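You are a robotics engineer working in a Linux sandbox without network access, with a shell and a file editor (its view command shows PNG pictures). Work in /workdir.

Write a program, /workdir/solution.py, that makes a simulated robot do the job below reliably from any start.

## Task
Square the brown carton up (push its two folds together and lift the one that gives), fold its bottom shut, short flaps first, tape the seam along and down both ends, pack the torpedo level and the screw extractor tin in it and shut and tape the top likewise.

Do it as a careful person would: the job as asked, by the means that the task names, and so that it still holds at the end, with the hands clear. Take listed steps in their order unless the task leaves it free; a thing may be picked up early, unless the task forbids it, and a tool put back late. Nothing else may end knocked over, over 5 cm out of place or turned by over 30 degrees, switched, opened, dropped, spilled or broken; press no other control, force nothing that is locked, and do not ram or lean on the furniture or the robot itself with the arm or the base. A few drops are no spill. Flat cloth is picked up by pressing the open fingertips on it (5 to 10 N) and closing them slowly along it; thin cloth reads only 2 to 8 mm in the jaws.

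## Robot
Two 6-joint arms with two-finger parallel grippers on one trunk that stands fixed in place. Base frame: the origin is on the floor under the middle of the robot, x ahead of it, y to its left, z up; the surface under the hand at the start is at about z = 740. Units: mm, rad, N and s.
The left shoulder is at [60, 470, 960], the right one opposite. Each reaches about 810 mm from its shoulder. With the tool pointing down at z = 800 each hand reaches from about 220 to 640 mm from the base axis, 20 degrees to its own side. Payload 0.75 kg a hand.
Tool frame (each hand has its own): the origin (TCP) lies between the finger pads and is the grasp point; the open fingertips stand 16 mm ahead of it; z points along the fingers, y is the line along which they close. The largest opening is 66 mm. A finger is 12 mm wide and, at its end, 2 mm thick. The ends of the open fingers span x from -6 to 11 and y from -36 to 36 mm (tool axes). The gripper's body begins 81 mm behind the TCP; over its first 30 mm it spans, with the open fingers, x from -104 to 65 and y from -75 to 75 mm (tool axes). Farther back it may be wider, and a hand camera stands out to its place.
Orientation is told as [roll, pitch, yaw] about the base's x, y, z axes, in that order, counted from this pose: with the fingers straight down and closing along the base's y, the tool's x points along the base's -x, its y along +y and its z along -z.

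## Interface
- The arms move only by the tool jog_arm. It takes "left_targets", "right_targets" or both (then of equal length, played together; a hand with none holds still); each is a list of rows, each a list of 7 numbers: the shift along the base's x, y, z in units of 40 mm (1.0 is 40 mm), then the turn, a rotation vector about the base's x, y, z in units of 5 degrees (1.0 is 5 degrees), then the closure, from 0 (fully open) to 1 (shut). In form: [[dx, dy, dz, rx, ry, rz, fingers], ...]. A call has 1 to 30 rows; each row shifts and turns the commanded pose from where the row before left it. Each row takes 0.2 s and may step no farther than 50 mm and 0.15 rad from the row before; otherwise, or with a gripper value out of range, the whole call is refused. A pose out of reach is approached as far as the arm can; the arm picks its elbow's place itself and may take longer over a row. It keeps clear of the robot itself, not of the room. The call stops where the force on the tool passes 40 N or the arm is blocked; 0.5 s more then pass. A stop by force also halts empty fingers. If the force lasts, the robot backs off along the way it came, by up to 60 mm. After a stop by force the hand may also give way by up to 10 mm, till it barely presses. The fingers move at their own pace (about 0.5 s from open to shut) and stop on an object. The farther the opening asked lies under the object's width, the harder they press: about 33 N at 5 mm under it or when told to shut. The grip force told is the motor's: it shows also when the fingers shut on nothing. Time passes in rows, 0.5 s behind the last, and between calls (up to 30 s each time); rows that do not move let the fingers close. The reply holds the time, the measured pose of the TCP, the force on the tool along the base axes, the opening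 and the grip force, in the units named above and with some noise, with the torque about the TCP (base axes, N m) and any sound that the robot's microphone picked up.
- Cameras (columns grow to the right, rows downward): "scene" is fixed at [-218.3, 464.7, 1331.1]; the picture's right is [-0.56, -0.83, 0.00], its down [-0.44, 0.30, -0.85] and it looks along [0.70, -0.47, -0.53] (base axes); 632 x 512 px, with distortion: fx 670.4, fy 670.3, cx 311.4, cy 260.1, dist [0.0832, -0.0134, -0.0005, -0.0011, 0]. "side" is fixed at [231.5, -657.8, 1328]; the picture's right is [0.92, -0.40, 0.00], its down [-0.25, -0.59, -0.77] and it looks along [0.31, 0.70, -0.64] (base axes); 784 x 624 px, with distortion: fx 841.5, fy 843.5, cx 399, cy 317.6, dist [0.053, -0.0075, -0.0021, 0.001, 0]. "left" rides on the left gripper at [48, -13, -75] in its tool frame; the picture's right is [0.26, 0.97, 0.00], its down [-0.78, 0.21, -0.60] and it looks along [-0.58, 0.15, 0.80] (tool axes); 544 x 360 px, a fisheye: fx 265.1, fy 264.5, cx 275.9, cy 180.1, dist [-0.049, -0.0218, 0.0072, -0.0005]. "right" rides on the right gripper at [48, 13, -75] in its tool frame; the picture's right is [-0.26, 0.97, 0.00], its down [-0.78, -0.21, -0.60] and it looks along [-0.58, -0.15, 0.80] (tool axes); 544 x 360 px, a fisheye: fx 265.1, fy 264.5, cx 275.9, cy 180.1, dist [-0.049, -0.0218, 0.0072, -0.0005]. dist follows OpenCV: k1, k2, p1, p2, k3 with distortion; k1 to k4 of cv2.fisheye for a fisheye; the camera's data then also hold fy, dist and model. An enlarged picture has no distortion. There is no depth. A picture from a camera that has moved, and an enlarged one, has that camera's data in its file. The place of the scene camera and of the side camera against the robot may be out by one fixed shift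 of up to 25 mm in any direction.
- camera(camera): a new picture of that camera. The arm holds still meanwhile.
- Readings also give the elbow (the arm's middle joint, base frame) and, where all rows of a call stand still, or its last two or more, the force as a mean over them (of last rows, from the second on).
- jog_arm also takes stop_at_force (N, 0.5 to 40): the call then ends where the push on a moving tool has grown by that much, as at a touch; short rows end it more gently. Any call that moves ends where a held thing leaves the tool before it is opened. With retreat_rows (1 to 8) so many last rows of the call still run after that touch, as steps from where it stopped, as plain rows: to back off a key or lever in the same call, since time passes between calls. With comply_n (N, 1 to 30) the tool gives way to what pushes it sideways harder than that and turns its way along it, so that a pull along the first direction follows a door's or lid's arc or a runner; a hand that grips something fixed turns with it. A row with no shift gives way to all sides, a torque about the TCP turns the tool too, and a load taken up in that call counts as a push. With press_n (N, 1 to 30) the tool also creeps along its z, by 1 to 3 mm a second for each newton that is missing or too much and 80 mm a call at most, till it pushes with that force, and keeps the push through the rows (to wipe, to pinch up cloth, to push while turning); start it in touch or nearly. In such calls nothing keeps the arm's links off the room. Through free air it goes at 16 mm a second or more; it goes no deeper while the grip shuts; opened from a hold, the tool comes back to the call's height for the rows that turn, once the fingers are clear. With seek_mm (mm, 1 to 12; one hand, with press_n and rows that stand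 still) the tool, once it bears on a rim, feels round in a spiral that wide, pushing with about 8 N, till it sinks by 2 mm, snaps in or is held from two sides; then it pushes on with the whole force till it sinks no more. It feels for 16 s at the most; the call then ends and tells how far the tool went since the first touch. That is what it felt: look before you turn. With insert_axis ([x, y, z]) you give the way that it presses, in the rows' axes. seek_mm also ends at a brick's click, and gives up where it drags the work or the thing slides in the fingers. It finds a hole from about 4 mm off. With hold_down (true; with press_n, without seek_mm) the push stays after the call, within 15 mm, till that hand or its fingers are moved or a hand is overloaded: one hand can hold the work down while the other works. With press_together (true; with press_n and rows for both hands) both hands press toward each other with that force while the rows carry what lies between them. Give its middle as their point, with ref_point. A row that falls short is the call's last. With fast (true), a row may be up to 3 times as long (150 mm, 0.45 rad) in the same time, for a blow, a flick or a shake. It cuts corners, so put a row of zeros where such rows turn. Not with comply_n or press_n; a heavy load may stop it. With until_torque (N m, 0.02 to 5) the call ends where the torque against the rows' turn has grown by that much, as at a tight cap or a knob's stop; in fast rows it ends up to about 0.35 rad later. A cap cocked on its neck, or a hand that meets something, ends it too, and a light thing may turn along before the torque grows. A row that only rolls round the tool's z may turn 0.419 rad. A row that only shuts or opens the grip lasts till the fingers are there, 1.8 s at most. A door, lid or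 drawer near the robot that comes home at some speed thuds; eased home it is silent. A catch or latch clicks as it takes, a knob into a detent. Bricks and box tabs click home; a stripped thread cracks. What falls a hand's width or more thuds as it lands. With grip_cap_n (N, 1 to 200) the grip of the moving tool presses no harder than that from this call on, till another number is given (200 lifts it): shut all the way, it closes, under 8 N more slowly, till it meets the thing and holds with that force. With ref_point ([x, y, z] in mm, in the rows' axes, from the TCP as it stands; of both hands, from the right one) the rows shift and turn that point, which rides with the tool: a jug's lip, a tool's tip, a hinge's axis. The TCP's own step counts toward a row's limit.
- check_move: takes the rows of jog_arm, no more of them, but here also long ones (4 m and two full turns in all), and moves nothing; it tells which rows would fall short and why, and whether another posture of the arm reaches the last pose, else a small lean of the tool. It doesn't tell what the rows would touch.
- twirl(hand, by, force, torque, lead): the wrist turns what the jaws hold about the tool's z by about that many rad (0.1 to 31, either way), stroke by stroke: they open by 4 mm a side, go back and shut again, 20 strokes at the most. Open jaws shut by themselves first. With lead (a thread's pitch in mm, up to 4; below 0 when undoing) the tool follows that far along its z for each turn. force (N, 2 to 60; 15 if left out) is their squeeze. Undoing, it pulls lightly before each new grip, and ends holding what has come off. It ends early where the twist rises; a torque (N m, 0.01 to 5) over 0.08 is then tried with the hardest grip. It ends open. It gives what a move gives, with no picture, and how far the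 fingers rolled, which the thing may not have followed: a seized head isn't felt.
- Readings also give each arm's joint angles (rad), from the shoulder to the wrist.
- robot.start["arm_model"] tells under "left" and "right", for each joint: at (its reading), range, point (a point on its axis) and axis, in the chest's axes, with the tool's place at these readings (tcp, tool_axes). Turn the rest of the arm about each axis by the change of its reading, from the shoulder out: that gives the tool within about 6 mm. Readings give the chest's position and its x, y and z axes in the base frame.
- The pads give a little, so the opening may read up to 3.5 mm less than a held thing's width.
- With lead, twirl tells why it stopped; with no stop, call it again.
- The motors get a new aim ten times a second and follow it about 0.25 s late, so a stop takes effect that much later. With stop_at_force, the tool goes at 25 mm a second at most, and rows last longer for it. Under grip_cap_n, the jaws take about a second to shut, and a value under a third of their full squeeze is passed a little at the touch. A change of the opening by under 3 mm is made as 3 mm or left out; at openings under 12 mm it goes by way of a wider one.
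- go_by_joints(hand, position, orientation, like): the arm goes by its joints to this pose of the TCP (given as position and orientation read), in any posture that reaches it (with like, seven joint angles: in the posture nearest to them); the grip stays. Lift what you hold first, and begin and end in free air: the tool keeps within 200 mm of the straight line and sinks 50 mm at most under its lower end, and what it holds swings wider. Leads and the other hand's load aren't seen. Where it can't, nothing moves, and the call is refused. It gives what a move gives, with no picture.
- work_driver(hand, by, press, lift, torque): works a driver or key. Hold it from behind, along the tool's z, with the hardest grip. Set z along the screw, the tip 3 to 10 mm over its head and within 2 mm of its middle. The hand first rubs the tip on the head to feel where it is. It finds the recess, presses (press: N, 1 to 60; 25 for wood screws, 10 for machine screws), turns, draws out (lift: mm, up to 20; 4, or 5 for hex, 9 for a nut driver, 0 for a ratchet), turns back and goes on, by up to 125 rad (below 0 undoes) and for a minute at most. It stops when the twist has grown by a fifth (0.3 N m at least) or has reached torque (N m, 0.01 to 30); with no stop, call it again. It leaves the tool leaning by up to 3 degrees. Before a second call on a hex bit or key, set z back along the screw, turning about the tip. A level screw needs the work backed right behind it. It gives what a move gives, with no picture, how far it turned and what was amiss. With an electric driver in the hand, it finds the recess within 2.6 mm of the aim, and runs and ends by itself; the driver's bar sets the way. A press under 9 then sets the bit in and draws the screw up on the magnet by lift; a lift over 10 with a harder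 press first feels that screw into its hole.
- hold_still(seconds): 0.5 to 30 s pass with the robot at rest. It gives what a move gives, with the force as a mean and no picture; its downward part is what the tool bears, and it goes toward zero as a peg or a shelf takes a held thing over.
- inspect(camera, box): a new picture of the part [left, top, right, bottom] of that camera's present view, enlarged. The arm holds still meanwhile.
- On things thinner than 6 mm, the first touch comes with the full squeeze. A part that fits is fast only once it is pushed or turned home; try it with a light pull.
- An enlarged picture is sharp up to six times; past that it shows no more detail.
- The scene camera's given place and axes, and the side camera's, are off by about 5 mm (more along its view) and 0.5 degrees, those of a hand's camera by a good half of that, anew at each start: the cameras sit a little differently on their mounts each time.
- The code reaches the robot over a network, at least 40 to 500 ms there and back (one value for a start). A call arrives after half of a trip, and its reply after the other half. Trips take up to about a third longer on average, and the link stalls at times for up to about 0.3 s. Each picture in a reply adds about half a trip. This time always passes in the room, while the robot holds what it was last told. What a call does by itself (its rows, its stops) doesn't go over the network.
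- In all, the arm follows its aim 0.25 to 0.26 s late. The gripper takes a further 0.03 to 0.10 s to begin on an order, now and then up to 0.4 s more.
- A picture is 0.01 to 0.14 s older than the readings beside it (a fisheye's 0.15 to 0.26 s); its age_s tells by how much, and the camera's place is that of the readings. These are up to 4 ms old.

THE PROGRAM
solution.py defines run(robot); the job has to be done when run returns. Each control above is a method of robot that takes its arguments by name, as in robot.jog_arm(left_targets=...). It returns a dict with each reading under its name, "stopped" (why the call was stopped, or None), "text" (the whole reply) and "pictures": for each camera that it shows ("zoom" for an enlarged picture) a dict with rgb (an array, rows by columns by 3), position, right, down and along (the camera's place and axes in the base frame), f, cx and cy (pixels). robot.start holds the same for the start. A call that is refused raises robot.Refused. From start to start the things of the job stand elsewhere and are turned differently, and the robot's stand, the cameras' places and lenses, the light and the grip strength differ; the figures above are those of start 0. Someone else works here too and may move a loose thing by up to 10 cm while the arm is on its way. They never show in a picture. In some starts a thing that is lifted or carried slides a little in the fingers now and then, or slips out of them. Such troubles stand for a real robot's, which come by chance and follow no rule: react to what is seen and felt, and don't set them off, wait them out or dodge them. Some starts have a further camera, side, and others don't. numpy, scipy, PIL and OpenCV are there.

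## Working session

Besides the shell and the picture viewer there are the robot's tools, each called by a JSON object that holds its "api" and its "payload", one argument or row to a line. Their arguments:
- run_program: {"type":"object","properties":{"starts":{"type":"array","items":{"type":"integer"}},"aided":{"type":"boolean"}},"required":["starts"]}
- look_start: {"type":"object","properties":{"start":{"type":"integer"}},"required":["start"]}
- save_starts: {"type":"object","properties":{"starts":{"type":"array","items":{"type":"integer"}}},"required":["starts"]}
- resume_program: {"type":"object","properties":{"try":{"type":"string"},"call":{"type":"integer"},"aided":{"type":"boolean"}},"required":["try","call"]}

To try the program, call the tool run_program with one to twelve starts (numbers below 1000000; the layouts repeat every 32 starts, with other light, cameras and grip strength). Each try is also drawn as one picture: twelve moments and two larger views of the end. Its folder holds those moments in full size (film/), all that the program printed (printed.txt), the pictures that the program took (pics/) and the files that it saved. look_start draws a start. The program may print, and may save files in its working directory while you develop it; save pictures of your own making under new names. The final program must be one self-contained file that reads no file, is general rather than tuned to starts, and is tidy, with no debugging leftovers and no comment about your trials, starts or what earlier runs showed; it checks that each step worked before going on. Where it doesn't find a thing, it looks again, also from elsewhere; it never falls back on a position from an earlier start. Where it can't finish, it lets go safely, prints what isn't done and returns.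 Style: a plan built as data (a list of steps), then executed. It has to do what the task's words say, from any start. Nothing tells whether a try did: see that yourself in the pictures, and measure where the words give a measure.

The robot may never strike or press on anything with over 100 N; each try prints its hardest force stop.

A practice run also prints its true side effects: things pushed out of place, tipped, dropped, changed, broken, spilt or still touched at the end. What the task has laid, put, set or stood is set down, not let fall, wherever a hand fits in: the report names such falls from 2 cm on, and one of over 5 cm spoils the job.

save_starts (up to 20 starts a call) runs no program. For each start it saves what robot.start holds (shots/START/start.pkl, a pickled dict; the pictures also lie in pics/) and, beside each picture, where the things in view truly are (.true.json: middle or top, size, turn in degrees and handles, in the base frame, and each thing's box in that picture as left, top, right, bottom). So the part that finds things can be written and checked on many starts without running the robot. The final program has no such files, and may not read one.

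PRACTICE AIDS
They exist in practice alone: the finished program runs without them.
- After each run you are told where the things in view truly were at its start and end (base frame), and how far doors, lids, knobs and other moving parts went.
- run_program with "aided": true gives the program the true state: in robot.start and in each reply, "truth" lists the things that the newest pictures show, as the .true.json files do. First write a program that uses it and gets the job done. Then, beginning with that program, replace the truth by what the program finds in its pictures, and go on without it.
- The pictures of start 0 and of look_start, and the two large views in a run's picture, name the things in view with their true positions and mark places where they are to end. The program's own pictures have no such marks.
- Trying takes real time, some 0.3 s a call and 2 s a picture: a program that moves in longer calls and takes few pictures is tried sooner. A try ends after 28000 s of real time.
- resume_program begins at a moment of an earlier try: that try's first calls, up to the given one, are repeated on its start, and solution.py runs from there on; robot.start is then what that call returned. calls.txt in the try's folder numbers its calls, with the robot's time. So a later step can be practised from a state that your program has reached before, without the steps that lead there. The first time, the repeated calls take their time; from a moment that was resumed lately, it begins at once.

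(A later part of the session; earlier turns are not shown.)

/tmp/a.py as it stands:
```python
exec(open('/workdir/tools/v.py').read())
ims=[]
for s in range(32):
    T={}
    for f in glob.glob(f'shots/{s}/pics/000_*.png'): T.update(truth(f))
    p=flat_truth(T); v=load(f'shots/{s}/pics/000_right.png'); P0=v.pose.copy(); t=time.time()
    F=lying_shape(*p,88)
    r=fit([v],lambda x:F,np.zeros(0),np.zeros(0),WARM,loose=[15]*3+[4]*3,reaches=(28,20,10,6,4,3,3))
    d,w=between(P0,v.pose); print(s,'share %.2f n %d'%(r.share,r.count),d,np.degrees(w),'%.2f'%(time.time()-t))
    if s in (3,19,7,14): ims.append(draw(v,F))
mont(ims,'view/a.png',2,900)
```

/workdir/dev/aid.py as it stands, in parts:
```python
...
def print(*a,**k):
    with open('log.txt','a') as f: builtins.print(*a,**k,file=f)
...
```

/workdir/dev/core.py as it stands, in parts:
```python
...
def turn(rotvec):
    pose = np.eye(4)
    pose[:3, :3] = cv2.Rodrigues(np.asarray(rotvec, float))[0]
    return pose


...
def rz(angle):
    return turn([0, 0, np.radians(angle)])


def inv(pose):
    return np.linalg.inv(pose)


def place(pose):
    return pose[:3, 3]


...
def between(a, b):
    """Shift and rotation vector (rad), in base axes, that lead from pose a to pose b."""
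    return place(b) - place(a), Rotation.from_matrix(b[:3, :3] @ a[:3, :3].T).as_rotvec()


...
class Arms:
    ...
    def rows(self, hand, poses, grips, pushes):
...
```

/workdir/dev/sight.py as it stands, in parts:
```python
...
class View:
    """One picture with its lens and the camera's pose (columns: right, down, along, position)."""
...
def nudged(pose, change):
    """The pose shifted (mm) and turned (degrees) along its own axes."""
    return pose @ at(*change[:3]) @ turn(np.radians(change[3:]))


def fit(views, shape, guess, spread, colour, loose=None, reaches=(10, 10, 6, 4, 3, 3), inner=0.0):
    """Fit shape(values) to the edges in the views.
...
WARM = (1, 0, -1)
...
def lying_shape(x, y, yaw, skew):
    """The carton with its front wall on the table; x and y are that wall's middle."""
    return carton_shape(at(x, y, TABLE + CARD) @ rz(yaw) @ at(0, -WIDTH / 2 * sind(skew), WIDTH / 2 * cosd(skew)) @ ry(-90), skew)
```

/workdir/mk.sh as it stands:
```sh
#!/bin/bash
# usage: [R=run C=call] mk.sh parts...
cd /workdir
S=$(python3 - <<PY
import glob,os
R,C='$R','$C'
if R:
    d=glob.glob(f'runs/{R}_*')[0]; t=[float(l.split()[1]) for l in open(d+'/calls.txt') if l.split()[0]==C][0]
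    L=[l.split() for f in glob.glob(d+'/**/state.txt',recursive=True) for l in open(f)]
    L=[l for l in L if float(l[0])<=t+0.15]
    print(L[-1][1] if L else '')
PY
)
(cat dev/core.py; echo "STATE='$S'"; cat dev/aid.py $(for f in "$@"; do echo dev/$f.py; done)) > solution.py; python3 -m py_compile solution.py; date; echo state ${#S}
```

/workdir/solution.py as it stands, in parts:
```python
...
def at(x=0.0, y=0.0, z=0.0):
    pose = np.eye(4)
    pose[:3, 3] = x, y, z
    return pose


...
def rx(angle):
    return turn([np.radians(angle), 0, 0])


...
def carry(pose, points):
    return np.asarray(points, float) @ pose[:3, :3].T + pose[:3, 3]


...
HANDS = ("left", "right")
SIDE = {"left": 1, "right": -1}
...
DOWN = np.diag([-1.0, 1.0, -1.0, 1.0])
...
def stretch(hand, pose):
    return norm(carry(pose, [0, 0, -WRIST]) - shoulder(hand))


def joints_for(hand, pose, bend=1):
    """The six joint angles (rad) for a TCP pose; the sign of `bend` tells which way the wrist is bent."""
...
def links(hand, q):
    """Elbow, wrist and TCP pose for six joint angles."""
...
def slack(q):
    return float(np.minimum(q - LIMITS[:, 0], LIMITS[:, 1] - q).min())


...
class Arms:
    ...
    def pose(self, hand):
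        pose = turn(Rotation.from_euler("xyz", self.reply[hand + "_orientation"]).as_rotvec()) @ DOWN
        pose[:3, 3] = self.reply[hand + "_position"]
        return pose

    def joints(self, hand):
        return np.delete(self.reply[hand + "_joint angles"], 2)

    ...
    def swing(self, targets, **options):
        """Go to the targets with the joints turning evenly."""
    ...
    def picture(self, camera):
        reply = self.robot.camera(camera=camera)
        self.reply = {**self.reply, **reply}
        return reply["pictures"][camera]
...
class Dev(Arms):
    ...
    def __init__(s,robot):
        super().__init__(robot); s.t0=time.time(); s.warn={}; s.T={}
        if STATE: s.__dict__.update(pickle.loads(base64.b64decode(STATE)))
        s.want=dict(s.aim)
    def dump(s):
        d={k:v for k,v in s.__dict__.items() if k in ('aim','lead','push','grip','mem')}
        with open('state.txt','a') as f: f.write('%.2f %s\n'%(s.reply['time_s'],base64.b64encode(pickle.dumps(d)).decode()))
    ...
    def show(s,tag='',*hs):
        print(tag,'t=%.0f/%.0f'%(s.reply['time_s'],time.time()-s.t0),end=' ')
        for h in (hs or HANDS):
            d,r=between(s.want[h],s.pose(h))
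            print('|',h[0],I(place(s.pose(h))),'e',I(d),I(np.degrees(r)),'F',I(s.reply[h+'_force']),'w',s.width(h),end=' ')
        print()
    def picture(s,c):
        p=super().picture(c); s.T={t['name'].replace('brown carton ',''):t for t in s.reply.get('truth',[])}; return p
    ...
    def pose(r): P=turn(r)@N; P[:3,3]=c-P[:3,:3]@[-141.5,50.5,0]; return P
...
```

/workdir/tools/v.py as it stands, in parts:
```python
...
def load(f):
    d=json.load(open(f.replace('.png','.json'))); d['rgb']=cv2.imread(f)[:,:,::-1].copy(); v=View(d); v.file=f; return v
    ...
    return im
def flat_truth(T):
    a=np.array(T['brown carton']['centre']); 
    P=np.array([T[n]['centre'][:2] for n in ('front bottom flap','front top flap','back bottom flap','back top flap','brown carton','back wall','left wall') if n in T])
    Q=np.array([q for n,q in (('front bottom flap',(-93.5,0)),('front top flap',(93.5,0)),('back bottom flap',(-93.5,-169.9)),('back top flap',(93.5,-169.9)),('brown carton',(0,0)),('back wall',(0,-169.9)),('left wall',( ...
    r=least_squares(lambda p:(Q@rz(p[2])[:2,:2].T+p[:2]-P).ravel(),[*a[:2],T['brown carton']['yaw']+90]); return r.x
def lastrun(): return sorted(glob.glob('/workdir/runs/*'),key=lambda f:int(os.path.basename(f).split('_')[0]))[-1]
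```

```bash
cd /workdir && cat old/e5.py | head -120; cat dev/x1.py; cat tools/fake.py tools/kin.py tools/lay.py tools/mont.py; cat shots/2/pics/000_scene.true.json | head -c 2500
```

```text
def run(robot):
    b=Bot(robot)
    O,F=V(356,-142,740),Rz(-1)
    W=lambda x,y,z:O+F@V(x,y,z)
    RL=F@Rx(-47)@DOWN; RR=F@Rx(12)@Rz(90)@DOWN
    tl=lambda p:(p-16*RL[:,2],RL,1)
    tr=lambda p:(p-16*RR[:,2],RR,0)
    b.go(left=[tl(W(0,132,120))],right=[tr(W(0,-310,120))])
    b.go(left=[tl(W(0,132,-3))],right=[tr(W(0,-310,2))],step=15); b.show()
    b.go(left=[tl(W(0,122,-3))],right=[tr(W(0,-280,2))],step=5); b.show()
    for i in range(8):
        lag=(b.p['right']-b.pos('right'))@F[:,1]
        if lag>12: break
        b.to('right',b.p['right']+F[:,1]*max(3,13-lag),step=4); b.show()
    b.cam('side'); b.st()
    yC=(b.pos('right')+16*RR[:,2]-O)@F[:,1]; print('yC',yC)
    O=O+F@V(0,yC+290,0)
    def arc(a,r=158): t=np.radians(a); return W(0,-120-r*np.cos(t),2+r*np.sin(t))
    b.go(right=[tr(arc(a)) for a in range(0,41,5)],step=10); b.show(); b.cam('side'); b.st()
    b.go(right=[tr(arc(a)) for a in range(45,81,5)],step=10); b.show(); b.cam('side'); b.st()
    b.go(right=[tr(arc(a,158)) for a in range(85,96,5)],step=10); b.show(); b.cam('side'); b.st()
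    b.to('left',b.p['left']+V(0,15,15),step=8); b.cam('side'); b.st()
    b.to('left',b.p['left']+V(0,100,100)); b.to('left',b.p['left']+V(-50,150,150)); b.cam('side'); b.st()
    for amax in (120,):
        b.go(right=[tr(arc(a,158)) for a in range(100,amax+1,5)],step=10); b.show(amax,'right'); b.cam('side'); b.st()
def fetch(b,P,Q,zg=27):
    h='left'
    best=min((0,180),key=lambda a:abs(wrap(heading(P)+a+20)))
    G=rz(best)@at(z=zg)@DOWN
    b.swing({h:at(z=110)@P@G},grip=0); b.settle({h:at(z=110)@P@G})
    b.move({h:P@G},step=15); b.show('at',h); b.fingers(h,1); b.show('shut',h)
    b.move({h:at(z=90)@P@G},step=15); b.move({h:at(z=90)@Q@G}); b.move({h:at(z=2)@Q@G},step=15); b.show('set',h)
    b.fingers(h,0); b.move({h:at(z=160)@Q@G})
def clamp(h,M,gap):
    s=SIDE[h]
    return M@at(y=s*(123.5+gap))@rx(-s*90)@DOWN@TIPS
def tip(b,C0,C1,a0,a1,lift):
    def both(L,**kw): return b.move({h:[clamp(h,*l) for l in L] for h in HANDS},**kw)
    M0=C0@ry(0); M1=C1@ry(90)
    def cl(h,M,gap): return clamp(h,M,gap)
    b.swing({h:clamp(h,at(z=130)@M0,50) for h in HANDS},grip=0)
def grasp(h,M,gap):
    s=SIDE[h]
    return M@at(y=s*(123.5+gap))@rx(-s*90)@DOWN@TIPS
def turn90(b,M0,M1,lift):
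    def both(L,**kw): return b.move({h:[grasp(h,*l) for l in L] for h in HANDS},**kw)
    b.swing({h:grasp(h,at(z=130)@M0,50) for h in HANDS},grip=0)
    both([(M0,25)]); b.settle({h:grasp(h,M0,25) for h in HANDS}); b.look('beside')
    both([(M0,-12)],step=8,touch=HANDS); b.look('squeeze')
    U0=at(z=lift-M0[2,3])@M0; U1=at(z=lift-M1[2,3])@M1
    both([(U0,-12)],step=15,touch=HANDS); b.look('up')
    both([(blend(U0,U1,t),-12) for t in np.linspace(0,1,16)[1:]],touch=HANDS); b.look('turned')
    both([(M1,-12)],step=10,touch=HANDS); b.look('down')
    both([(M1,30)],step=10); both([(at(z=130)@M1,80)]); b.look('clear')
def run(robot):
    b=Dev(robot); b.picture('side'); C=b.lying(); P=b.thing('torpedo level')
    b.move({'right':at(0,-80,80)@b.aim['right']})
    fetch(b,P,at(300,370,TABLE)@rz(heading(P)))
    turn90(b,C@at(0,0,110),at(400+22,-20,872)@ry(90),945)
"""Offline kinematic dry run: python3 tools/fake.py [x y yaw]  (runs main() of solution.py on an ideal robot)"""
import sys, pickle, builtins
src=open('/workdir/solution.py').read()
exec(src)
print=builtins.print
class Fake:
    def __init__(s,start=19):
        s.start=pickle.load(open(f'/workdir/shots/{start}/start.pkl','rb')); s.r={k:v for k,v in s.start.items() if k!='pictures'}
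        a=Arms(s); s.P={h:a.pose(h) for h in HANDS}; s.Q={h:[] for h in HANDS}; s.n=0
    def jog_arm(s,**kw):
        for h in HANDS:
            for row in kw.get(h+'_targets',[]):
                P=turn(np.radians(np.array(row[3:6])*5))@s.P[h]; P[:3,3]=place(s.P[h])+np.array(row[:3])*40; s.P[h]=P
                q=joints_for(h,P,s.r[h+'_joint angles'][5]); s.Q[h].append([*np.degrees(q),stretch(h,P)])
                s.r={**s.r,h+'_position':place(P).copy(),h+'_orientation':Rotation.from_matrix((P@DOWN)[:3,:3]).as_euler('xyz'),h+'_joint angles':np.insert(q,2,0),h+'_width':66*(1-row[6])}
        s.r['time_s']+=0.2*len(kw.get('left_targets',kw.get('right_targets')))+0.7; s.r['text']='time_s'; s.r['stopped']=None
        return s.r
    def camera(s,camera): return {**s.r,'pictures':{camera:None},'truth':[]}
class Dry(Dev):
    U=at(*map(float,(sys.argv[1:3] or (415,-26))),TABLE)@rz(float(sys.argv[3]) if len(sys.argv)>3 else 0)
    def show(s,tag='',*a):
        o='%-10s t=%3d'%(tag,s.reply['time_s'])
        for h in HANDS:
            Q=np.array(s.robot.Q[h]); s.robot.Q[h]=[]
            o+=' | '+h[0]+(' '.join('%4d..%-4d'%(Q[:,i].min(),Q[:,i].max()) for i in (2,3,4,5,6)) if len(Q) else ' '*54)
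        print(o)
    def st(s): pass
    def dump(s): pass
    def zoom(s,*a): pass
    def upright(s,nominal=None): return s.U if nominal is None else nominal
    def thing(s,n): return at(430,-580,TABLE)@rz(5)
    def skew(s): return -6
    def lying(s): return at(361,-110,TABLE)@rz(-2)
    def need(s,ok): pass
    def now(s,n): return 90
FRICTION=FRICTION*0
main(Dry(Fake()))
exec(open('/workdir/dev/core.py').read())
np.set_printoptions(precision=0,suppress=True,linewidth=200)
UPRIGHT=np.array([[0,0,-1,0],[0,-1,0,0],[-1,0,0,0],[0,0,0,1.]])
def gun(T,y,z,lean,x=0): return T@at(x,y,z)@rx(-lean)@UPRIGHT
def show(tag,h,P,bend=1):
    q=joints_for(h,P,bend); e,w,_=links(h,q); print('%-22s'%tag,np.degrees(q),'st %d'%stretch(h,P),'slack %d'%np.degrees(slack(q)),'wrist',w,'elbow',e)
import json,glob,numpy as np
def things(s):
    T={}
    for f in glob.glob(f'/workdir/shots/{s}/pics/*.true.json'):
        for t in json.load(open(f))['things']: T[t['name']]=t
    if 'brown carton' not in T:
        t=T['brown carton inside']; a=np.radians(t['yaw']+90)
        T['brown carton']={'centre':[t['top'][0]+45*np.cos(a),t['top'][1]+45*np.sin(a),742],'yaw':t['yaw']}
    return T
if __name__=='__main__':
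  for s in range(32):
    try: T=things(s)
    except KeyError: print(s,'?'); continue
    c=T['brown carton']; a=np.radians(c['yaw']+90); R=np.array([[np.cos(a),-np.sin(a)],[np.sin(a),np.cos(a)]])
    o=f"{s:2d} c {c['centre'][0]:.0f},{c['centre'][1]:.0f},{c['yaw']+90:.0f} "
    for n in ('torpedo level','screw extractor tin','red tape gun','leaflet'):
        if n in T:
            t=T[n]; p=R.T@(np.array(t['centre'][:2])-c['centre'][:2]); o+=f"|{n[:1]} {t['centre'][0]:.0f},{t['centre'][1]:.0f},{t['yaw']:.0f}"+(f" ({p[1]-120:.0f})" if n[0] in 'ts' else '')
    print(o)
import sys, cv2, numpy as np
def mont(files, out, cols=4, w=480, labels=None):
    ims=[]
    for i,f in enumerate(files):
        im=cv2.imread(f) if isinstance(f,str) else f
        if im is None: im=np.zeros((10,12,3),np.uint8)
        h=int(im.shape[0]*w/im.shape[1]); im=cv2.resize(im,(w,h),interpolation=cv2.INTER_AREA if w<im.shape[1] else cv2.INTER_CUBIC)
        lab=labels[i] if labels else (f[-34:] if isinstance(f,str) else str(i))
        cv2.putText(im,lab,(4,14),cv2.FONT_HERSHEY_SIMPLEX,0.45,(0,255,255),1,cv2.LINE_AA)
        ims.append(im)
    H=max(i.shape[0] for i in ims)
    ims=[np.vstack([i,np.zeros((H-i.shape[0],w,3),np.uint8)]) for i in ims]
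    while len(ims)%cols: ims.append(np.zeros((H,w,3),np.uint8))
    cv2.imwrite(out,np.vstack([np.hstack(ims[r:r+cols]) for r in range(0,len(ims),cols)]))
if __name__=='__main__':
    mont(sys.argv[4:],sys.argv[1],int(sys.argv[2]),int(sys.argv[3]))
{"time_s": 0.0, "things": [{"name": "torpedo level", "centre": [447.0, 177.0, 759.0], "size": [159.0, 22.0, 37.0], "yaw": 58.0, "tilt": 0, "foot_top_z": [740.0, 777.0], "box": [103, 208, 123, 275]}, {"name": "brown carton inside", "top": [434.0, -94.0, 828.0], "size": [228.0, 158.0], "yaw": -93.0}, {"name": "screw extractor tin", "centre": [581.0, 135.0, 755.0], "size": [110.0, 52.0, 30.0], "yaw": -61.0, "tilt": 0, "foot_top_z": [740.0, 770.0], "box": [162, 198, 239, 237]}, {"name": "brown carton front bottom flap", "centre": [385.0, -92.0, 742.0], "handles": [[352.0, -51.0, 742.0]], "moves": "turns", "axis": [0.05, 1.0, 0.0], "pivot": [428.0, -94.0, 742.0], "now": 0.0, "shut_open": [90.0, 0.0], "box": [110, 314, 237, 415]}, {"name": "brown carton left bottom flap", "centre": [390.0, -57.0, 749.0], "handles": [[354.0, -83.0, 750.0]], "moves": "turns", "axis": [-0.05, -1.0, 0.03], "pivot": [433.0, -59.0, 749.0], "now": 0.0, "shut_open": [90.0, 0.0], "box": [112, 287, 243, 375]}, {"name": "brown carton back bottom flap", "centre": [377.0, -262.0, 752.0], "handles": [[340.0, -299.0, 752.0]], "moves": "turns", "axis": [-0.05, -1.0, 0.0], "pivot": [420.0, -264.0, 752.0], "now": 0.0, "shut_open": [90.0, 0.0], "box": [181, 344, 383, 507]}, {"name": "brown carton right bottom flap", "centre": [379.0, -297.0, 745.0], "handles": [[345.0, -268.0, 744.0]], "moves": "turns", "axis": [0.05, 1.0, -0.03], "pivot": [422.0, -299.0, 745.0], "now": -0.0, "shut_open": [90.0, 0.0], "box": [221, 414, 384, 507]}, {"name": "brown carton left wall", "centre":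 [480.0, -61.0, 749.0], "moves": "turns", "axis": [-1.0, 0.05, 0.0], "pivot": [476.0, -146.0, 750.0], "now": 2.0, "shut_open": [90.0, 0.0], "box": [167, 261, 299, 342]}, {"name": "brown carton back wall", "centre": [470.0, -266.0, 752.0], "moves": "turns", "axis": [-1.0, 0.05, 0.0], "pivot": [465.0, -386.0, 750.0], "now": 178.0, "shut_open": [90.0, 0.0], "box": [239, 309, 449, 460]}, {"name": "brown carton right wall", "centre": [469.0, -301.0, 745.0], "moves": "turns", "axis": [-1.0, 0.05, 0.0], "pivot": [473.0, -216.0, 743.0], "now": 2.0, "shut_open": [90.0, 0.0], "box": [386, 412, 446, 460]}, {"name": "brown carton left top flap", "centre": [570.0, -66.0, 749.0], "handles": [[605.0, -67.0, 749.0]], "moves": "turns", "axis": [0.05, 1.0, -0.03], "pivot": [527.0, -64.0, 749.0], "now": 0.0, "shut_open": [90.0, 0.0], "box": [224, 241, 345, 309]}, {"name": "brown carton front top flap", "centre": [572.0, -101.0, 742.0], "handles":
```

View /workdir/start0/pics/000_side.png

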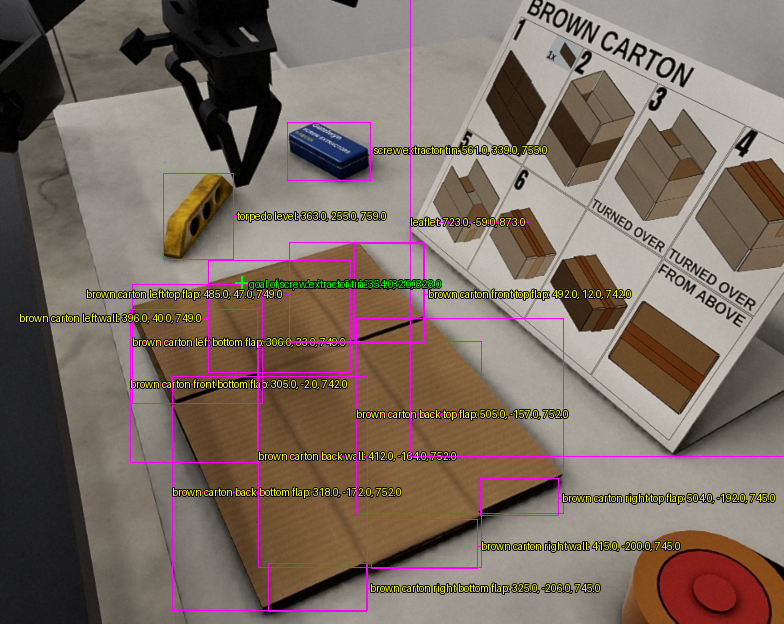

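```bash
cd /workdir && python3 - <<'E'
import re
s=open('tools/v.py').read()
a=s.index('def flat_truth'); b=s.index('def lastrun')
s=s[:a]+'''def flat_truth(T):
    L=[(n,q) for n,q in (('front bottom flap',(-93.5,0)),('front top flap',(93.5,0)),('back bottom flap',(-93.5,-169.9)),('back top flap',(93.5,-169.9)),('brown carton',(0,0)),('back wall',(0,-169.9)),('left wall',(0,35.1)),('right wall',(0,-205)),('left top flap',(89.8,35.1)),('left bottom flap',(-89.8,35.1)),('right top flap',(89.8,-205)),('right bottom flap',(-89.8,-205))) if n in T]
    P=np.array([T[n]['centre'][:2] for n,q in L]); Q=np.array([q for n,q in L])
    r=least_squares(lambda p:(Q@rz(p[2])[:2,:2].T+p[:2]-P).ravel(),[400,-100,0]); return r.x
'''+s[b:]
open('tools/v.py','w').write(s)
E
python3 /tmp/a.py
```

```text
0 share 0.88 n 106 [ 4.93 -0.66  7.17] [-2.11  0.28  2.65] 0.10
1 share 0.94 n 102 [-1.23 -2.59  3.77] [ 2.04 -0.21 -3.01] 0.10
2 share 0.99 n 141 [ 5.15 -2.35  8.34] [0.64 1.94 0.69] 0.10
3 share 0.81 n 135 [ 5.48 -3.97 11.56] [2.2  3.12 1.43] 0.10
4 share 0.97 n 113 [-2.87  6.13 -0.21] [-1.48 -2.11 -0.88] 0.09
5 share 0.93 n 102 [-12.57  -1.79   8.24] [ 3.12  0.16 -1.75] 0.10
6 share 0.92 n 134 [6.57 5.11 2.99] [-0.46  0.55 -0.33] 0.10
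7 share 0.92 n 144 [12.35 -1.73  2.28] [-1.74  2.7  -1.29] 0.11
8 share 0.89 n 139 [ 4.93 -3.02  1.15] [1.07 0.93 1.43] 0.10
9 share 0.96 n 137 [ 8.98 -0.05  8.93] [-1.89  2.4  -2.07] 0.10
10 share 0.98 n 119 [-3.33  2.95 11.44] [ 4.78  0.6  -2.43] 0.09
11 share 0.90 n 162 [5.49 2.1  2.31] [-1.7  -1.29  0.32] 0.11
12 share 0.91 n 165 [-0.58  3.49 11.52] [ 1.72 -1.56 -1.15] 0.10
13 share 0.90 n 137 [ 4.39 -0.99  4.07] [ 0.87  2.08 -0.42] 0.11
14 share 0.97 n 118 [-1.18 -2.05  9.04] [ 3.51  2.39 -1.45] 0.09
15 share 0.88 n 160 [0.5  3.64 7.87] [-1.36  1.37  0.01] 0.11
16 share 0.96 n 117 [-3.65 -1.43 -0.59] [ 1.66 -1.2  -2.41] 0.09
17 share 0.97 n 90 [ 6.24 -0.65  3.58] [-1.64 -1.13  0.71] 0.08
18 share 0.97 n 115 [ 2.18 -3.    7.46] [-6.98 -1.54  2.68] 0.10
19 share 0.95 n 138 [-0.74  5.34  8.39] [2.02 1.53 1.8 ] 0.11
20 share 0.86 n 152 [ 9.65 -0.97  0.06] [-3.72 -1.84 -1.3 ] 0.11
21 share 0.91 n 147 [ 4.24 -1.91  8.81] [1.53 3.33 0.55] 0.11
22 share 0.92 n 173 [-1.81 -3.68  4.79] [-1.19 -2.53  2.9 ] 0.11
23 share 0.97 n 146 [-5.13  4.38 15.29] [ 1.25  0.76 -2.86] 0.10
24 share 0.96 n 114 [ 1.93 -3.41  7.37] [ 1.7  -0.17 -2.63] 0.10
25 share 0.93 n 124 [ 6.07 -3.04  1.52] [ 0.35  0.68 -0.03] 0.10
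26 share 0.97 n 89 [-2.35 -3.57  3.28] [-1.3  -1.49  2.28] 0.10
27 share 0.93 n 157 [ 3.07 -3.52  8.95] [1.81 2.88 2.71] 0.11
28 share 0.88 n 98 [ 1.98 -2.59 10.73] [3.52 0.68 0.5 ] 0.10
29 share 0.93 n 127 [-5.71 -0.28  6.29] [2.38 0.21 3.96] 0.10
30 share 0.92 n 94 [-2.32 -1.66  3.31] [-1.   -1.26  0.52] 0.09
31 share 0.95 n 121 [7.13 1.01 3.57] [-0.41  0.02 -0.28] 0.10
```

View /workdir/view/a.png

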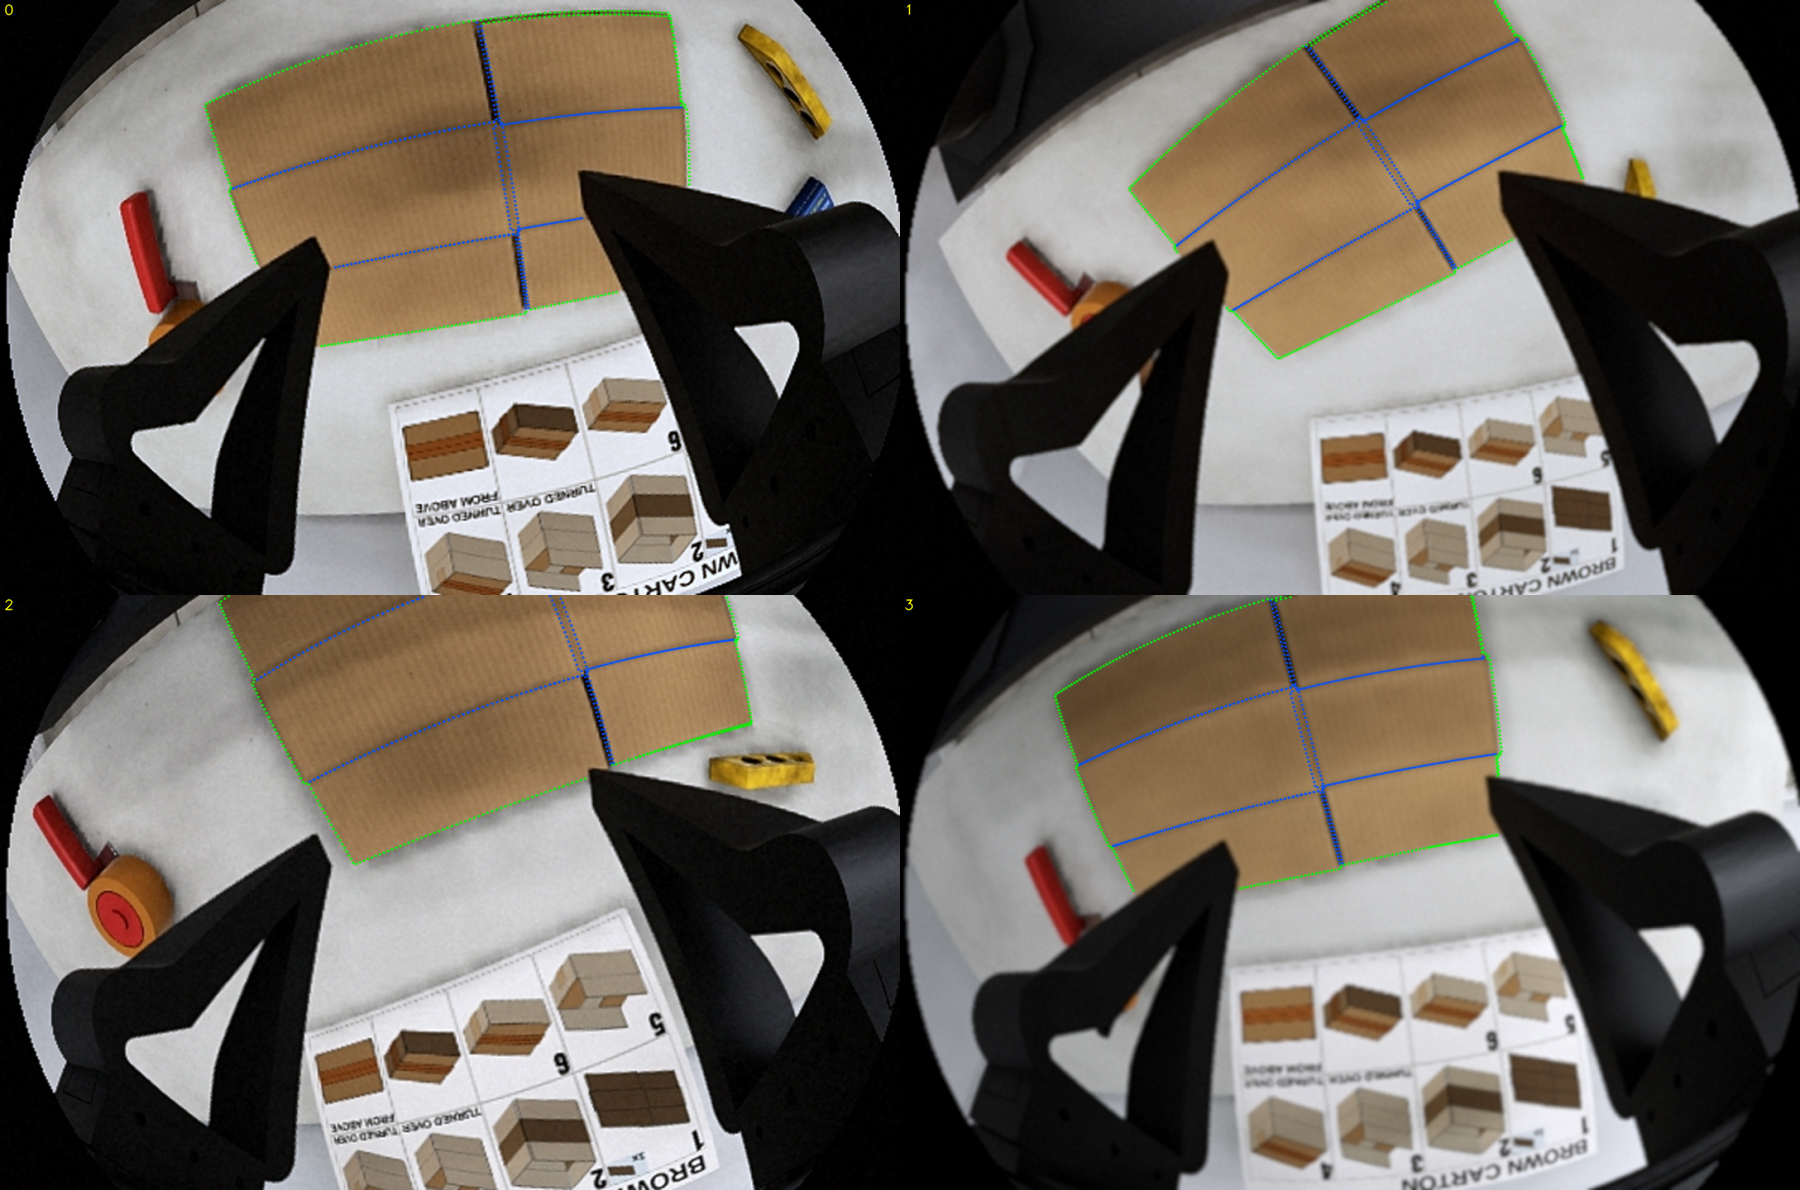

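```bash
cd /workdir && cat > dev/c1.py <<'E'
def postures(h,centre,n,seed):
    rng=np.random.default_rng(seed); s=SIDE[h]; out=[]
    cam=np.array([48,-13*s,-75.]); ax=np.array([-0.58,0.15*s,0.80])
    while len(out)<n:
        dip,slew,roll=rng.uniform(15,110),rng.uniform(-40,50),rng.uniform(-100,100)
        R=rz(s*slew)@rx(-s*(90-dip))@rz(roll)@DOWN
        a=R[:3,:3]@ax
        if a[2]>-0.5: continue
        P=R.copy(); P[:3,3]=centre+rng.normal(0,35,3)*[1,1,0]-a*rng.uniform(270,400)-R[:3,:3]@cam
        q=joints_for(h,P); e,w,_=links(h,q)
        pts=carry(P,[[0,0,16],[-104,0,-81],[65,0,-81],[0,75,-81],[0,-75,-81],[0,0,-200]])
        if slack(q)<0.25 or stretch(h,P)>560 or q[4]<0.35 or abs(q[3])>2.2 or abs(q[5])>2.4 or pts[:,2].min()<850 or pts[:,0].max()>560 or pts[:,0].min()<270 or (s*pts[:,1]).min()<-200: continue
        out.append((q,P))
    order=[]; q=joints_for(h,at(400,s*200,1000)@DOWN)
    while out:
        i=int(np.argmin([np.abs(o[0]-q).max() for o in out])); q,P=out.pop(i); order.append(P)
    return order
def main(b):
    b.strict=False
    data=[]; T={}
    for c in ('scene','right'): b.picture(c); T.update(b.T)
    c=np.array((T.get('back wall') or T['right wall'])['centre'])+[0,80,0]
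    home={h:at(380,SIDE[h]*520,1020)@DOWN for h in HANDS}
    b.swing({'right':home['right']})
    for h in HANDS:
        for P in postures(h,c,22,int(c[0])):
            b.swing({h:P}); p=b.picture(h); T.update(b.T)
            data.append(dict(hand=h,q=b.joints(h),pose=b.pose(h),pic=p,force=b.reply[h+'_force']))
        b.swing({h:home[h]})
    pickle.dump(dict(data=data,T=T,model=b.robot.start['arm_model']),open('cal.pkl','wb')); b.show('end')
E
./mk.sh c1 && sed -i 's/^        s.want=dict(s.aim)/        s.want=dict(s.aim)/' solution.py
```

```text
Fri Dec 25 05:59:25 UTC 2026
state 0
```

{"api": "run_program", "payload": {
  "starts": [19,7,12],
  "aided": true
}}

```text
start 19: the program ran to its end; ended at 118 s after 94 calls; force stops 0; side effects: none; picture: runs/048_start19/film.png
truly, at the start (base frame, mm): brown carton middle [356.0, -142.0, 742.0], turned -91.0 degrees; torpedo level middle [343.0, 150.0, 759.0], turned -143.0 degrees; brown carton inside top [311.0, -141.0, 828.0], turned -91.0 degrees; screw extractor tin middle [520.0, 143.0, 755.0], turned -100.0 degrees; brown carton left wall middle [357.0, -106.0, 749.0], turned to 2.0 degrees (shut 90.0, open 0.0); brown carton left bottom flap middle [267.0, -105.0, 749.0], turned to 0.0 degrees (shut 90.0, open 0.0); brown carton front bottom flap middle [262.0, -140.0, 742.0], turned to 0.0 degrees (shut 90.0, open 0.0); brown carton left top flap middle [447.0, -108.0, 749.0], turned to 0.0 degrees (shut 90.0, open 0.0); brown carton front top flap middle [450.0, -143.0, 742.0], turned to 0.0 degrees (shut 90.0, open 0.0); brown carton back wall middle [353.0, -311.0, 752.0], turned to 178.0 degrees (shut 90.0, open 0.0); brown carton back bottom flap middle [259.0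, -310.0, 752.0], turned to 0.0 degrees (shut 90.0, open 0.0); brown carton back top flap middle [447.0, -313.0, 752.0], turned to 0.0 degrees (shut 90.0, open 0.0); brown carton right wall middle [352.0, -347.0, 745.0], turned to 2.0 degrees (shut 90.0, open 0.0); brown carton right bottom flap middle [263.0, -345.0, 745.0], turned to -0.0 degrees (shut 90.0, open 0.0); brown carton right top flap middle [442.0, -348.0, 745.0], turned to -0.0 degrees (shut 90.0, open 0.0)
truly, at the end (base frame, mm): torpedo level middle [343.0, 150.0, 759.0], turned -143.0 degrees; brown carton inside top [311.0, -141.0, 828.0], turned -91.0 degrees; screw extractor tin middle [520.0, 143.0, 755.0], turned -100.0 degrees; red tape gun middle [518.0, -537.0, 769.0], turned -8.0 degrees; brown carton right wall middle [352.0, -347.0, 745.0], turned to 2.0 degrees (shut 90.0, open 0.0); brown carton right top flap middle [442.0, -348.0, 745.0], turned to -0.0 degrees (shut 90.0, open 0.0); brown carton back wall middle [353.0, -311.0, 752.0], turned to 178.0 degrees (shut 90.0, open 0.0); brown carton back top flap middle [447.0, -313.0, 752.0], turned to 0.0 degrees (shut 90.0, open 0.0); brown carton right bottom flap middle [263.0, -345.0, 745.0], turned to -0.0 degrees (shut 90.0, open 0.0); brown carton back bottom flap middle [259.0, -310.0, 752.0], turned to 0.0 degrees (shut 90.0, open 0.0)
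truly, parts that move: brown carton left wall turns from 90 (shut) to 0 (open) degrees: 2 at the start, 2 to 2 on the way, 2 at the end; brown carton left bottom flap turns from 90 (shut) to 0 (open) degrees: 0 at the start, 0 to 0 on the way, 0 at the end; brown carton front bottom flap turns from 90 (shut) to 0 (open) degrees: 0 at the start, 0 to 0 on the way, 0 at the end; brown carton left top flap turns from 90 (shut) to 0 (open) degrees: 0 at the start, 0 to 0 on the way, 0 at the end; brown carton front top flap turns from 90 (shut) to 0 (open) degrees: 0 at the start, 0 to 0 on the way, 0 at the end; brown carton back wall turns from 90 (shut) to 0 (open) degrees: 178 at the start, 178 to 178 on the way, 178 at the end; brown carton back bottom flap turns from 90 (shut) to 0 (open) degrees: 0 at the start, 0 to 0 on the way, 0 at the end; brown carton back top flap turns from 90 (shut) to 0 (open) degrees: 0 at the start, 0 to 0 on the way, 0 at the end

start 7: the program ran to its end; ended at 105 s after 93 calls; force stops 0; side effects: none; picture: runs/048_start7/film.png
truly, at the start (base frame, mm): brown carton middle [333.0, -73.0, 742.0], turned -73.0 degrees; torpedo level middle [469.0, 127.0, 759.0], turned -14.0 degrees; brown carton inside top [291.0, -86.0, 828.0], turned -73.0 degrees; screw extractor tin middle [541.0, 257.0, 755.0], turned 87.0 degrees; brown carton left bottom flap middle [237.0, -65.0, 749.0], turned to 0.0 degrees (shut 90.0, open 0.0); brown carton front bottom flap middle [244.0, -100.0, 742.0], turned to 0.0 degrees (shut 90.0, open 0.0); brown carton left wall middle [323.0, -39.0, 749.0], turned to 2.0 degrees (shut 90.0, open 0.0); brown carton back bottom flap middle [293.0, -263.0, 752.0], turned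 to 0.0 degrees (shut 90.0, open 0.0); brown carton back wall middle [383.0, -235.0, 752.0], turned to 178.0 degrees (shut 90.0, open 0.0); brown carton left top flap middle [409.0, -13.0, 749.0], turned to 0.0 degrees (shut 90.0, open 0.0); brown carton front top flap middle [423.0, -45.0, 742.0], turned to 0.0 degrees (shut 90.0, open 0.0); brown carton right bottom flap middle [307.0, -295.0, 745.0], turned to -0.0 degrees (shut 90.0, open 0.0); brown carton right wall middle [393.0, -269.0, 745.0], turned to 2.0 degrees (shut 90.0, open 0.0); brown carton back top flap middle [473.0, -208.0, 752.0], turned to 0.0 degrees (shut 90.0, open 0.0); brown carton right top flap middle [479.0, -243.0, 745.0], turned to -0.0 degrees (shut 90.0, open 0.0)
truly, at the end (base frame, mm): brown carton middle [333.0, -73.0, 742.0], turned -73.0 degrees; torpedo level middle [469.0, 127.0, 759.0], turned -14.0 degrees; brown carton inside top [291.0, -86.0, 828.0], turned -73.0 degrees; screw extractor tin middle [541.0, 257.0, 755.0], turned 87.0 degrees; red tape gun middle [407.0, -530.0, 769.0], turned 27.0 degrees; brown carton right bottom flap middle [307.0, -295.0, 745.0], turned to -0.0 degrees (shut 90.0, open 0.0); brown carton right wall middle [393.0, -269.0, 745.0], turned to 2.0 degrees (shut 90.0, open 0.0); brown carton back bottom flap middle [293.0, -263.0, 752.0], turned to 0.0 degrees (shut 90.0, open 0.0); brown carton back wall middle [383.0, -235.0, 752.0], turned to 178.0 degrees (shut 90.0, open 0.0); brown carton right top flap middle [479.0, -243.0, 745.0], turned to -0.0 degrees (shut 90.0, open 0.0); brown carton back top flap middle [473.0, -208.0, 752.0], turned to 0.0 degrees (shut 90.0, open 0.0)
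truly, parts that move: brown carton left bottom flap turns from 90 (shut) to 0 (open) degrees: 0 at the start, 0 to 0 on the way, 0 at the end; brown carton front bottom flap turns from 90 (shut) to 0 (open) degrees: 0 at the start, 0 to 0 on the way, 0 at the end; brown carton left wall turns from 90 (shut) to 0 (open) degrees: 2 at the start, 2 to 2 on the way, 2 at the end; brown carton back bottom flap turns from 90 (shut) to 0 (open) degrees: 0 at the start, 0 to 0 on the way, 0 at the end; brown carton back wall turns from 90 (shut) to 0 (open) degrees: 178 at the start, 178 to 178 on the way, 178 at the end; brown carton left top flap turns from 90 (shut) to 0 (open) degrees: 0 at the start, 0 to 0 on the way, 0 at the end; brown carton front top flap turns from 90 (shut) to 0 (open) degrees: 0 at the start, 0 to 0 on the way, 0 at the end; brown carton right bottom flap turns from 90 (shut) to 0 (open) degrees: -0 at the start, -0 to -0 on the way, -0 at the end

start 12: the program ran to its end; ended at 105 s after 93 calls; force stops 0; side effects: none; picture: runs/048_start12/film.png
truly, at the start (base frame, mm): brown carton middle [429.0, -99.0, 742.0], turned -97.0 degrees; torpedo level middle [390.0, 160.0, 759.0], turned -95.0 degrees; brown carton inside top [385.0, -93.0, 828.0], turned -97.0 degrees; screw extractor tin middle [630.0, 112.0, 755.0], turned 15.0 degrees; brown carton left bottom flap middle [344.0, -52.0, 749.0], turned to 0.0 degrees (shut 90.0, open 0.0); brown carton front bottom flap middle [336.0, -86.0, 742.0], turned to 0.0 degrees (shut 90.0, open 0.0); brown carton back bottom flap middle [314.0, -255.0, 752.0], turned to 0.0 degrees (shut 90.0, open 0.0); brown carton left wall middle [433.0, -64.0, 749.0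], turned to 2.0 degrees (shut 90.0, open 0.0); brown carton back wall middle [407.0, -267.0, 752.0], turned to 178.0 degrees (shut 90.0, open 0.0); brown carton left top flap middle [523.0, -75.0, 749.0], turned to 0.0 degrees (shut 90.0, open 0.0); brown carton front top flap middle [522.0, -111.0, 742.0], turned to 0.0 degrees (shut 90.0, open 0.0); brown carton back top flap middle [500.0, -279.0, 752.0], turned to 0.0 degrees (shut 90.0, open 0.0)
truly, at the end (base frame, mm): brown carton middle [429.0, -99.0, 742.0], turned -97.0 degrees; torpedo level middle [390.0, 160.0, 759.0], turned -95.0 degrees; brown carton inside top [385.0, -93.0, 828.0], turned -97.0 degrees; screw extractor tin middle [630.0, 112.0, 755.0], turned 15.0 degrees; red tape gun middle [522.0, -553.0, 769.0], turned 15.0 degrees; brown carton right wall middle [402.0, -302.0, 745.0], turned to 2.0 degrees (shut 90.0, open 0.0); brown carton right bottom flap middle [313.0, -290.0, 745.0], turned to -0.0 degrees (shut 90.0, open 0.0); brown carton back wall middle [407.0, -267.0, 752.0], turned to 178.0 degrees (shut 90.0, open 0.0); brown carton back top flap middle [500.0, -279.0, 752.0], turned to 0.0 degrees (shut 90.0, open 0.0); brown carton back bottom flap middle [314.0, -255.0, 752.0], turned to 0.0 degrees (shut 90.0, open 0.0)
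truly, parts that move: brown carton left bottom flap turns from 90 (shut) to 0 (open) degrees: 0 at the start, 0 to 0 on the way, 0 at the end; brown carton front bottom flap turns from 90 (shut) to 0 (open) degrees: 0 at the start, 0 to 0 on the way, 0 at the end; brown carton back bottom flap turns from 90 (shut) to 0 (open) degrees: 0 at the start, 0 to 0 on the way, 0 at the end; brown carton left wall turns from 90 (shut) to 0 (open) degrees: 2 at the start, 2 to 2 on the way, 2 at the end; brown carton back wall turns from 90 (shut) to 0 (open) degrees: 178 at the start, 178 to 178 on the way, 178 at the end; brown carton left top flap turns from 90 (shut) to 0 (open) degrees: 0 at the start, 0 to 0 on the way, 0 at the end; brown carton front top flap turns from 90 (shut) to 0 (open) degrees: 0 at the start, 0 to 0 on the way, 0 at the end; brown carton back top flap turns from 90 (shut) to 0 (open) degrees: 0 at the start, 0 to 0 on the way, 0 at the end
```

```bash
cd /workdir && cat > /tmp/b.py <<'E'
exec(open('/workdir/tools/v.py').read())
out={}
for s in (19,7,12):
    D=pickle.load(open(glob.glob(f'runs/048_start{s}/**/cal.pkl',recursive=True)[0],'rb')); p=flat_truth(D['T']); F=lying_shape(*p,88); rows=[]
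    for d in D['data']:
        v=View(d['pic']); P0=v.pose.copy()
        r=fit([v],lambda x:F,np.zeros(0),np.zeros(0),WARM,loose=[25]*3+[6]*3,reaches=(32,24,16,10,6,4,3,3))
        rows.append(dict(hand=d['hand'],q=d['q'],pose=d['pose'],read=P0,true=v.pose.copy(),share=r.share,n=r.count,info=r.sureness,force=d['force']))
    out[s]=rows
    print(s,[round(r['share'],2) for r in rows])
    for r in rows[::4]:
        m=inv(r['pose'])@r['read']; k=inv(links(r['hand'],r['q'])[2])@r['pose']; e=inv(r['read'])@r['true']
        if s==19: print(r['hand'][0],np.degrees(r['q']).round(),place(m),place(k),'err',place(e),np.degrees(between(np.eye(4),e)[1]),r['n'])
pickle.dump(out,open('/tmp/cal.pkl','wb'))
E
python3 /tmp/b.py
```

```text
19 [np.float64(0.96), np.float64(0.99), np.float64(0.89), np.float64(0.89), np.float64(0.95), np.float64(0.94), np.float64(0.9), np.float64(0.88), np.float64(0.89), np.float64(0.95), np.float64(0.86), np.float64(0.74), np.float64(0.79), np.float64(0.91), np.float64(0.96), np.float64(0.93), np.float64(0.98), np.float64(0.91), np.float64(0.97), np.float64(0.91), np.float64(0.99), np.float64(0.9), np.float64(0.86), np.float64(0.97), np.float64(0.88), np.float64(0.94), np.float64(0.86), np.float64(0.79), np.float64(0.86), np.float64(0.89), np.float64(0.94), np.float64(0.97), np.float64(0.97), np.float64(0.99), np.float64(0.99), np.float64(0.97), np.float64(0.9), np.float64(0.97), np.float64(0.95), np.float64(0.85), np.float64(0.92), np.float64(0.96), np.float64(0.88), np.float64(0.88)]
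l [50. 39. 64. 36. 74. -2.] [ 48.27 -13.31 -75.38] [ 0.26 -0.45  0.01] err [ 3.74 -6.26  2.32] [-1.57  0.14  1.17] 160
l [50. 44. 77. 78. 58.  0.] [ 49.54 -13.71 -75.61] [ 0.41 -0.27  0.02] err [ 6.56 -0.01  3.56] [-1.41  0.07  0.73] 157
l [48. 35. 80. 80. 60. 32.] [ 49.7  -12.86 -74.7 ] [0.35 0.61 0.2 ] err [0.51 4.66 2.81] [-0.86  0.18 -0.43] 110
l [45. 35. 77. 82. 47. 72.] [ 49.65 -12.39 -75.3 ] [-0.23  0.01 -0.33] err [ 3.56 11.66  6.6 ] [ 0.13 -1.55  0.53] 156
l [43. 46. 69. 73. 76. 12.] [ 49.9  -12.96 -75.22] [ 0.16  0.16 -0.31] err [ 6.26 -0.2   4.55] [-1.49  0.21  0.07] 167
l [ 56.  37.  63.  10.  71. -57.] [ 47.32 -13.69 -75.85] [ 0.24 -0.21  0.2 ] err [-0.8  -4.42  0.58] [-0.96  0.98  0.75] 165
r [ 18.   2. 125.  49.  68.  31.] [ 48.28  12.92 -73.59] [ 0.19 -0.24 -0.09] err [-5.48 -0.03 -5.73] [0.21 4.3  0.96] 102
r [  7.  -1. 110.  50.  92.  41.] [ 47.96  13.16 -73.75] [ 0.38 -0.38 -0.05] err [  4.51  11.68 -11.65] [2.24 3.07 1.2 ] 132
r [ 33.   7.  94.  -5.  84. -62.] [ 47.25  11.86 -74.45] [0.38 0.5  0.19] err [ 1.26 -1.54 -2.35] [-2.64  1.76 -0.79] 132
r [  -1.   18.   94.   15.   77. -110.] [ 47.36  11.52 -73.91] [-0.23  0.47 -0.34] err [ 1.58 -5.33 -9.26] [-2.65 -0.56 -2.05] 162
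r [ 51.  21.  77.   1.  78. 110.] [ 48.38  14.27 -74.45] [-0.06 -0.39 -0.43] err [ 0.18 -3.25 -9.53] [ 2.01  0.42 -1.09] 173
7 [np.float64(0.87), np.float64(0.95), np.float64(0.96), np.float64(0.91), np.float64(1.0), np.float64(0.91), np.float64(0.93), np.float64(0.95), np.float64(0.86), np.float64(0.9), np.float64(0.79), np.float64(0.94), np.float64(0.83), np.float64(0.88), np.float64(0.91), np.float64(0.97), np.float64(0.89), np.float64(0.93), np.float64(0.9), np.float64(0.93), np.float64(0.9), np.float64(0.8), np.float64(0.96), np.float64(0.83), np.float64(0.85), np.float64(0.9), np.float64(0.92), np.float64(0.95), np.float64(0.89), np.float64(1.0), np.float64(0.87), np.float64(0.82), np.float64(0.97), np.float64(0.99), np.float64(0.98), np.float64(0.99), np.float64(0.86), np.float64(0.92), np.float64(0.95), np.float64(0.88), np.float64(0.98), np.float64(0.98), np.float64(0.94), np.float64(0.89)]
12 [np.float64(0.86), np.float64(0.92), np.float64(0.86), np.float64(0.89), np.float64(0.94), np.float64(0.88), np.float64(0.93), np.float64(0.94), np.float64(0.97), np.float64(0.95), np.float64(0.82), np.float64(0.98), np.float64(0.92), np.float64(0.91), np.float64(0.91), np.float64(0.94), np.float64(0.87), np.float64(0.95), np.float64(0.86), np.float64(0.89), np.float64(0.91), np.float64(0.89), np.float64(0.92), np.float64(0.89), np.float64(0.84), np.float64(0.83), np.float64(0.87), np.float64(0.94), np.float64(0.93), np.float64(0.98), np.float64(0.84), np.float64(0.83), np.float64(0.97), np.float64(0.91), np.float64(0.99), np.float64(0.99), np.float64(0.98), np.float64(0.99), np.float64(0.93), np.float64(0.98), np.float64(0.89), np.float64(0.83), np.float64(0.91), np.float64(0.78)]
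```

```bash
cd /workdir && cat > /tmp/c.py <<'E'
exec(open('/workdir/tools/v.py').read())
out=pickle.load(open('/tmp/cal.pkl','rb'))
def vec(A): return np.r_[place(A),np.degrees(between(np.eye(4),A)[1])]
for s in out:
  for h in HANDS:
    R=[r for r in out[s] if r['hand']==h]
    M0=inv(R[0]['pose'])@R[0]['read']
    def res(x):
        o=[]
        for r in R:
            P=r['pose']@nudged(M0,x[:6]); Q=turn(np.radians(x[9:12]))@P; Q[:3,3]=place(P)+x[6:9]
            o+=list(vec(inv(Q)@r['read'])*[1,1,1,10,10,10])
        return o
    z=least_squares(res,np.zeros(12)); M=nudged(M0,z.x[:6]); print(s,h,'rms %.2f'%np.sqrt(np.mean(z.fun**2)),'mount',place(M),M[:3,:3].T.ravel().round(3).tolist(),'world',z.x[6:])
E
python3 /tmp/c.py
```

```text
19 left rms 0.92 mount [ 48.39 -12.85 -75.07] [0.257, 0.966, 0.001, -0.775, 0.207, -0.597, -0.577, 0.153, 0.802] world [-0.65 -0.2   0.94  0.01 -0.02 -0.09]
19 right rms 0.85 mount [ 48.28  12.9  -74.62] [-0.258, 0.966, 0.0, -0.775, -0.207, -0.597, -0.576, -0.154, 0.802] world [ 0.68  0.73 -0.47  0.02 -0.01  0.04]
7 left rms 1.07 mount [ 48.35 -12.98 -74.56] [0.258, 0.966, 0.001, -0.775, 0.208, -0.597, -0.577, 0.154, 0.802] world [-0.2   0.55  0.9   0.05 -0.02 -0.23]
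7 right rms 0.78 mount [ 48.25  12.79 -75.01] [-0.256, 0.967, -0.0, -0.776, -0.206, -0.596, -0.576, -0.153, 0.803] world [ 0.88  0.08 -0.83  0.04 -0.01 -0.06]
12 left rms 0.66 mount [ 48.77 -12.84 -75.5 ] [0.256, 0.967, 0.001, -0.776, 0.206, -0.596, -0.577, 0.152, 0.803] world [ 0.36 -0.17  0.67  0.04  0.08 -0.02]
12 right rms 0.84 mount [ 49.27  13.17 -74.47] [-0.255, 0.967, 0.0, -0.776, -0.205, -0.596, -0.577, -0.153, 0.803] world [ 0.63 -0.63 -1.03  0.03  0.11 -0.02]
```

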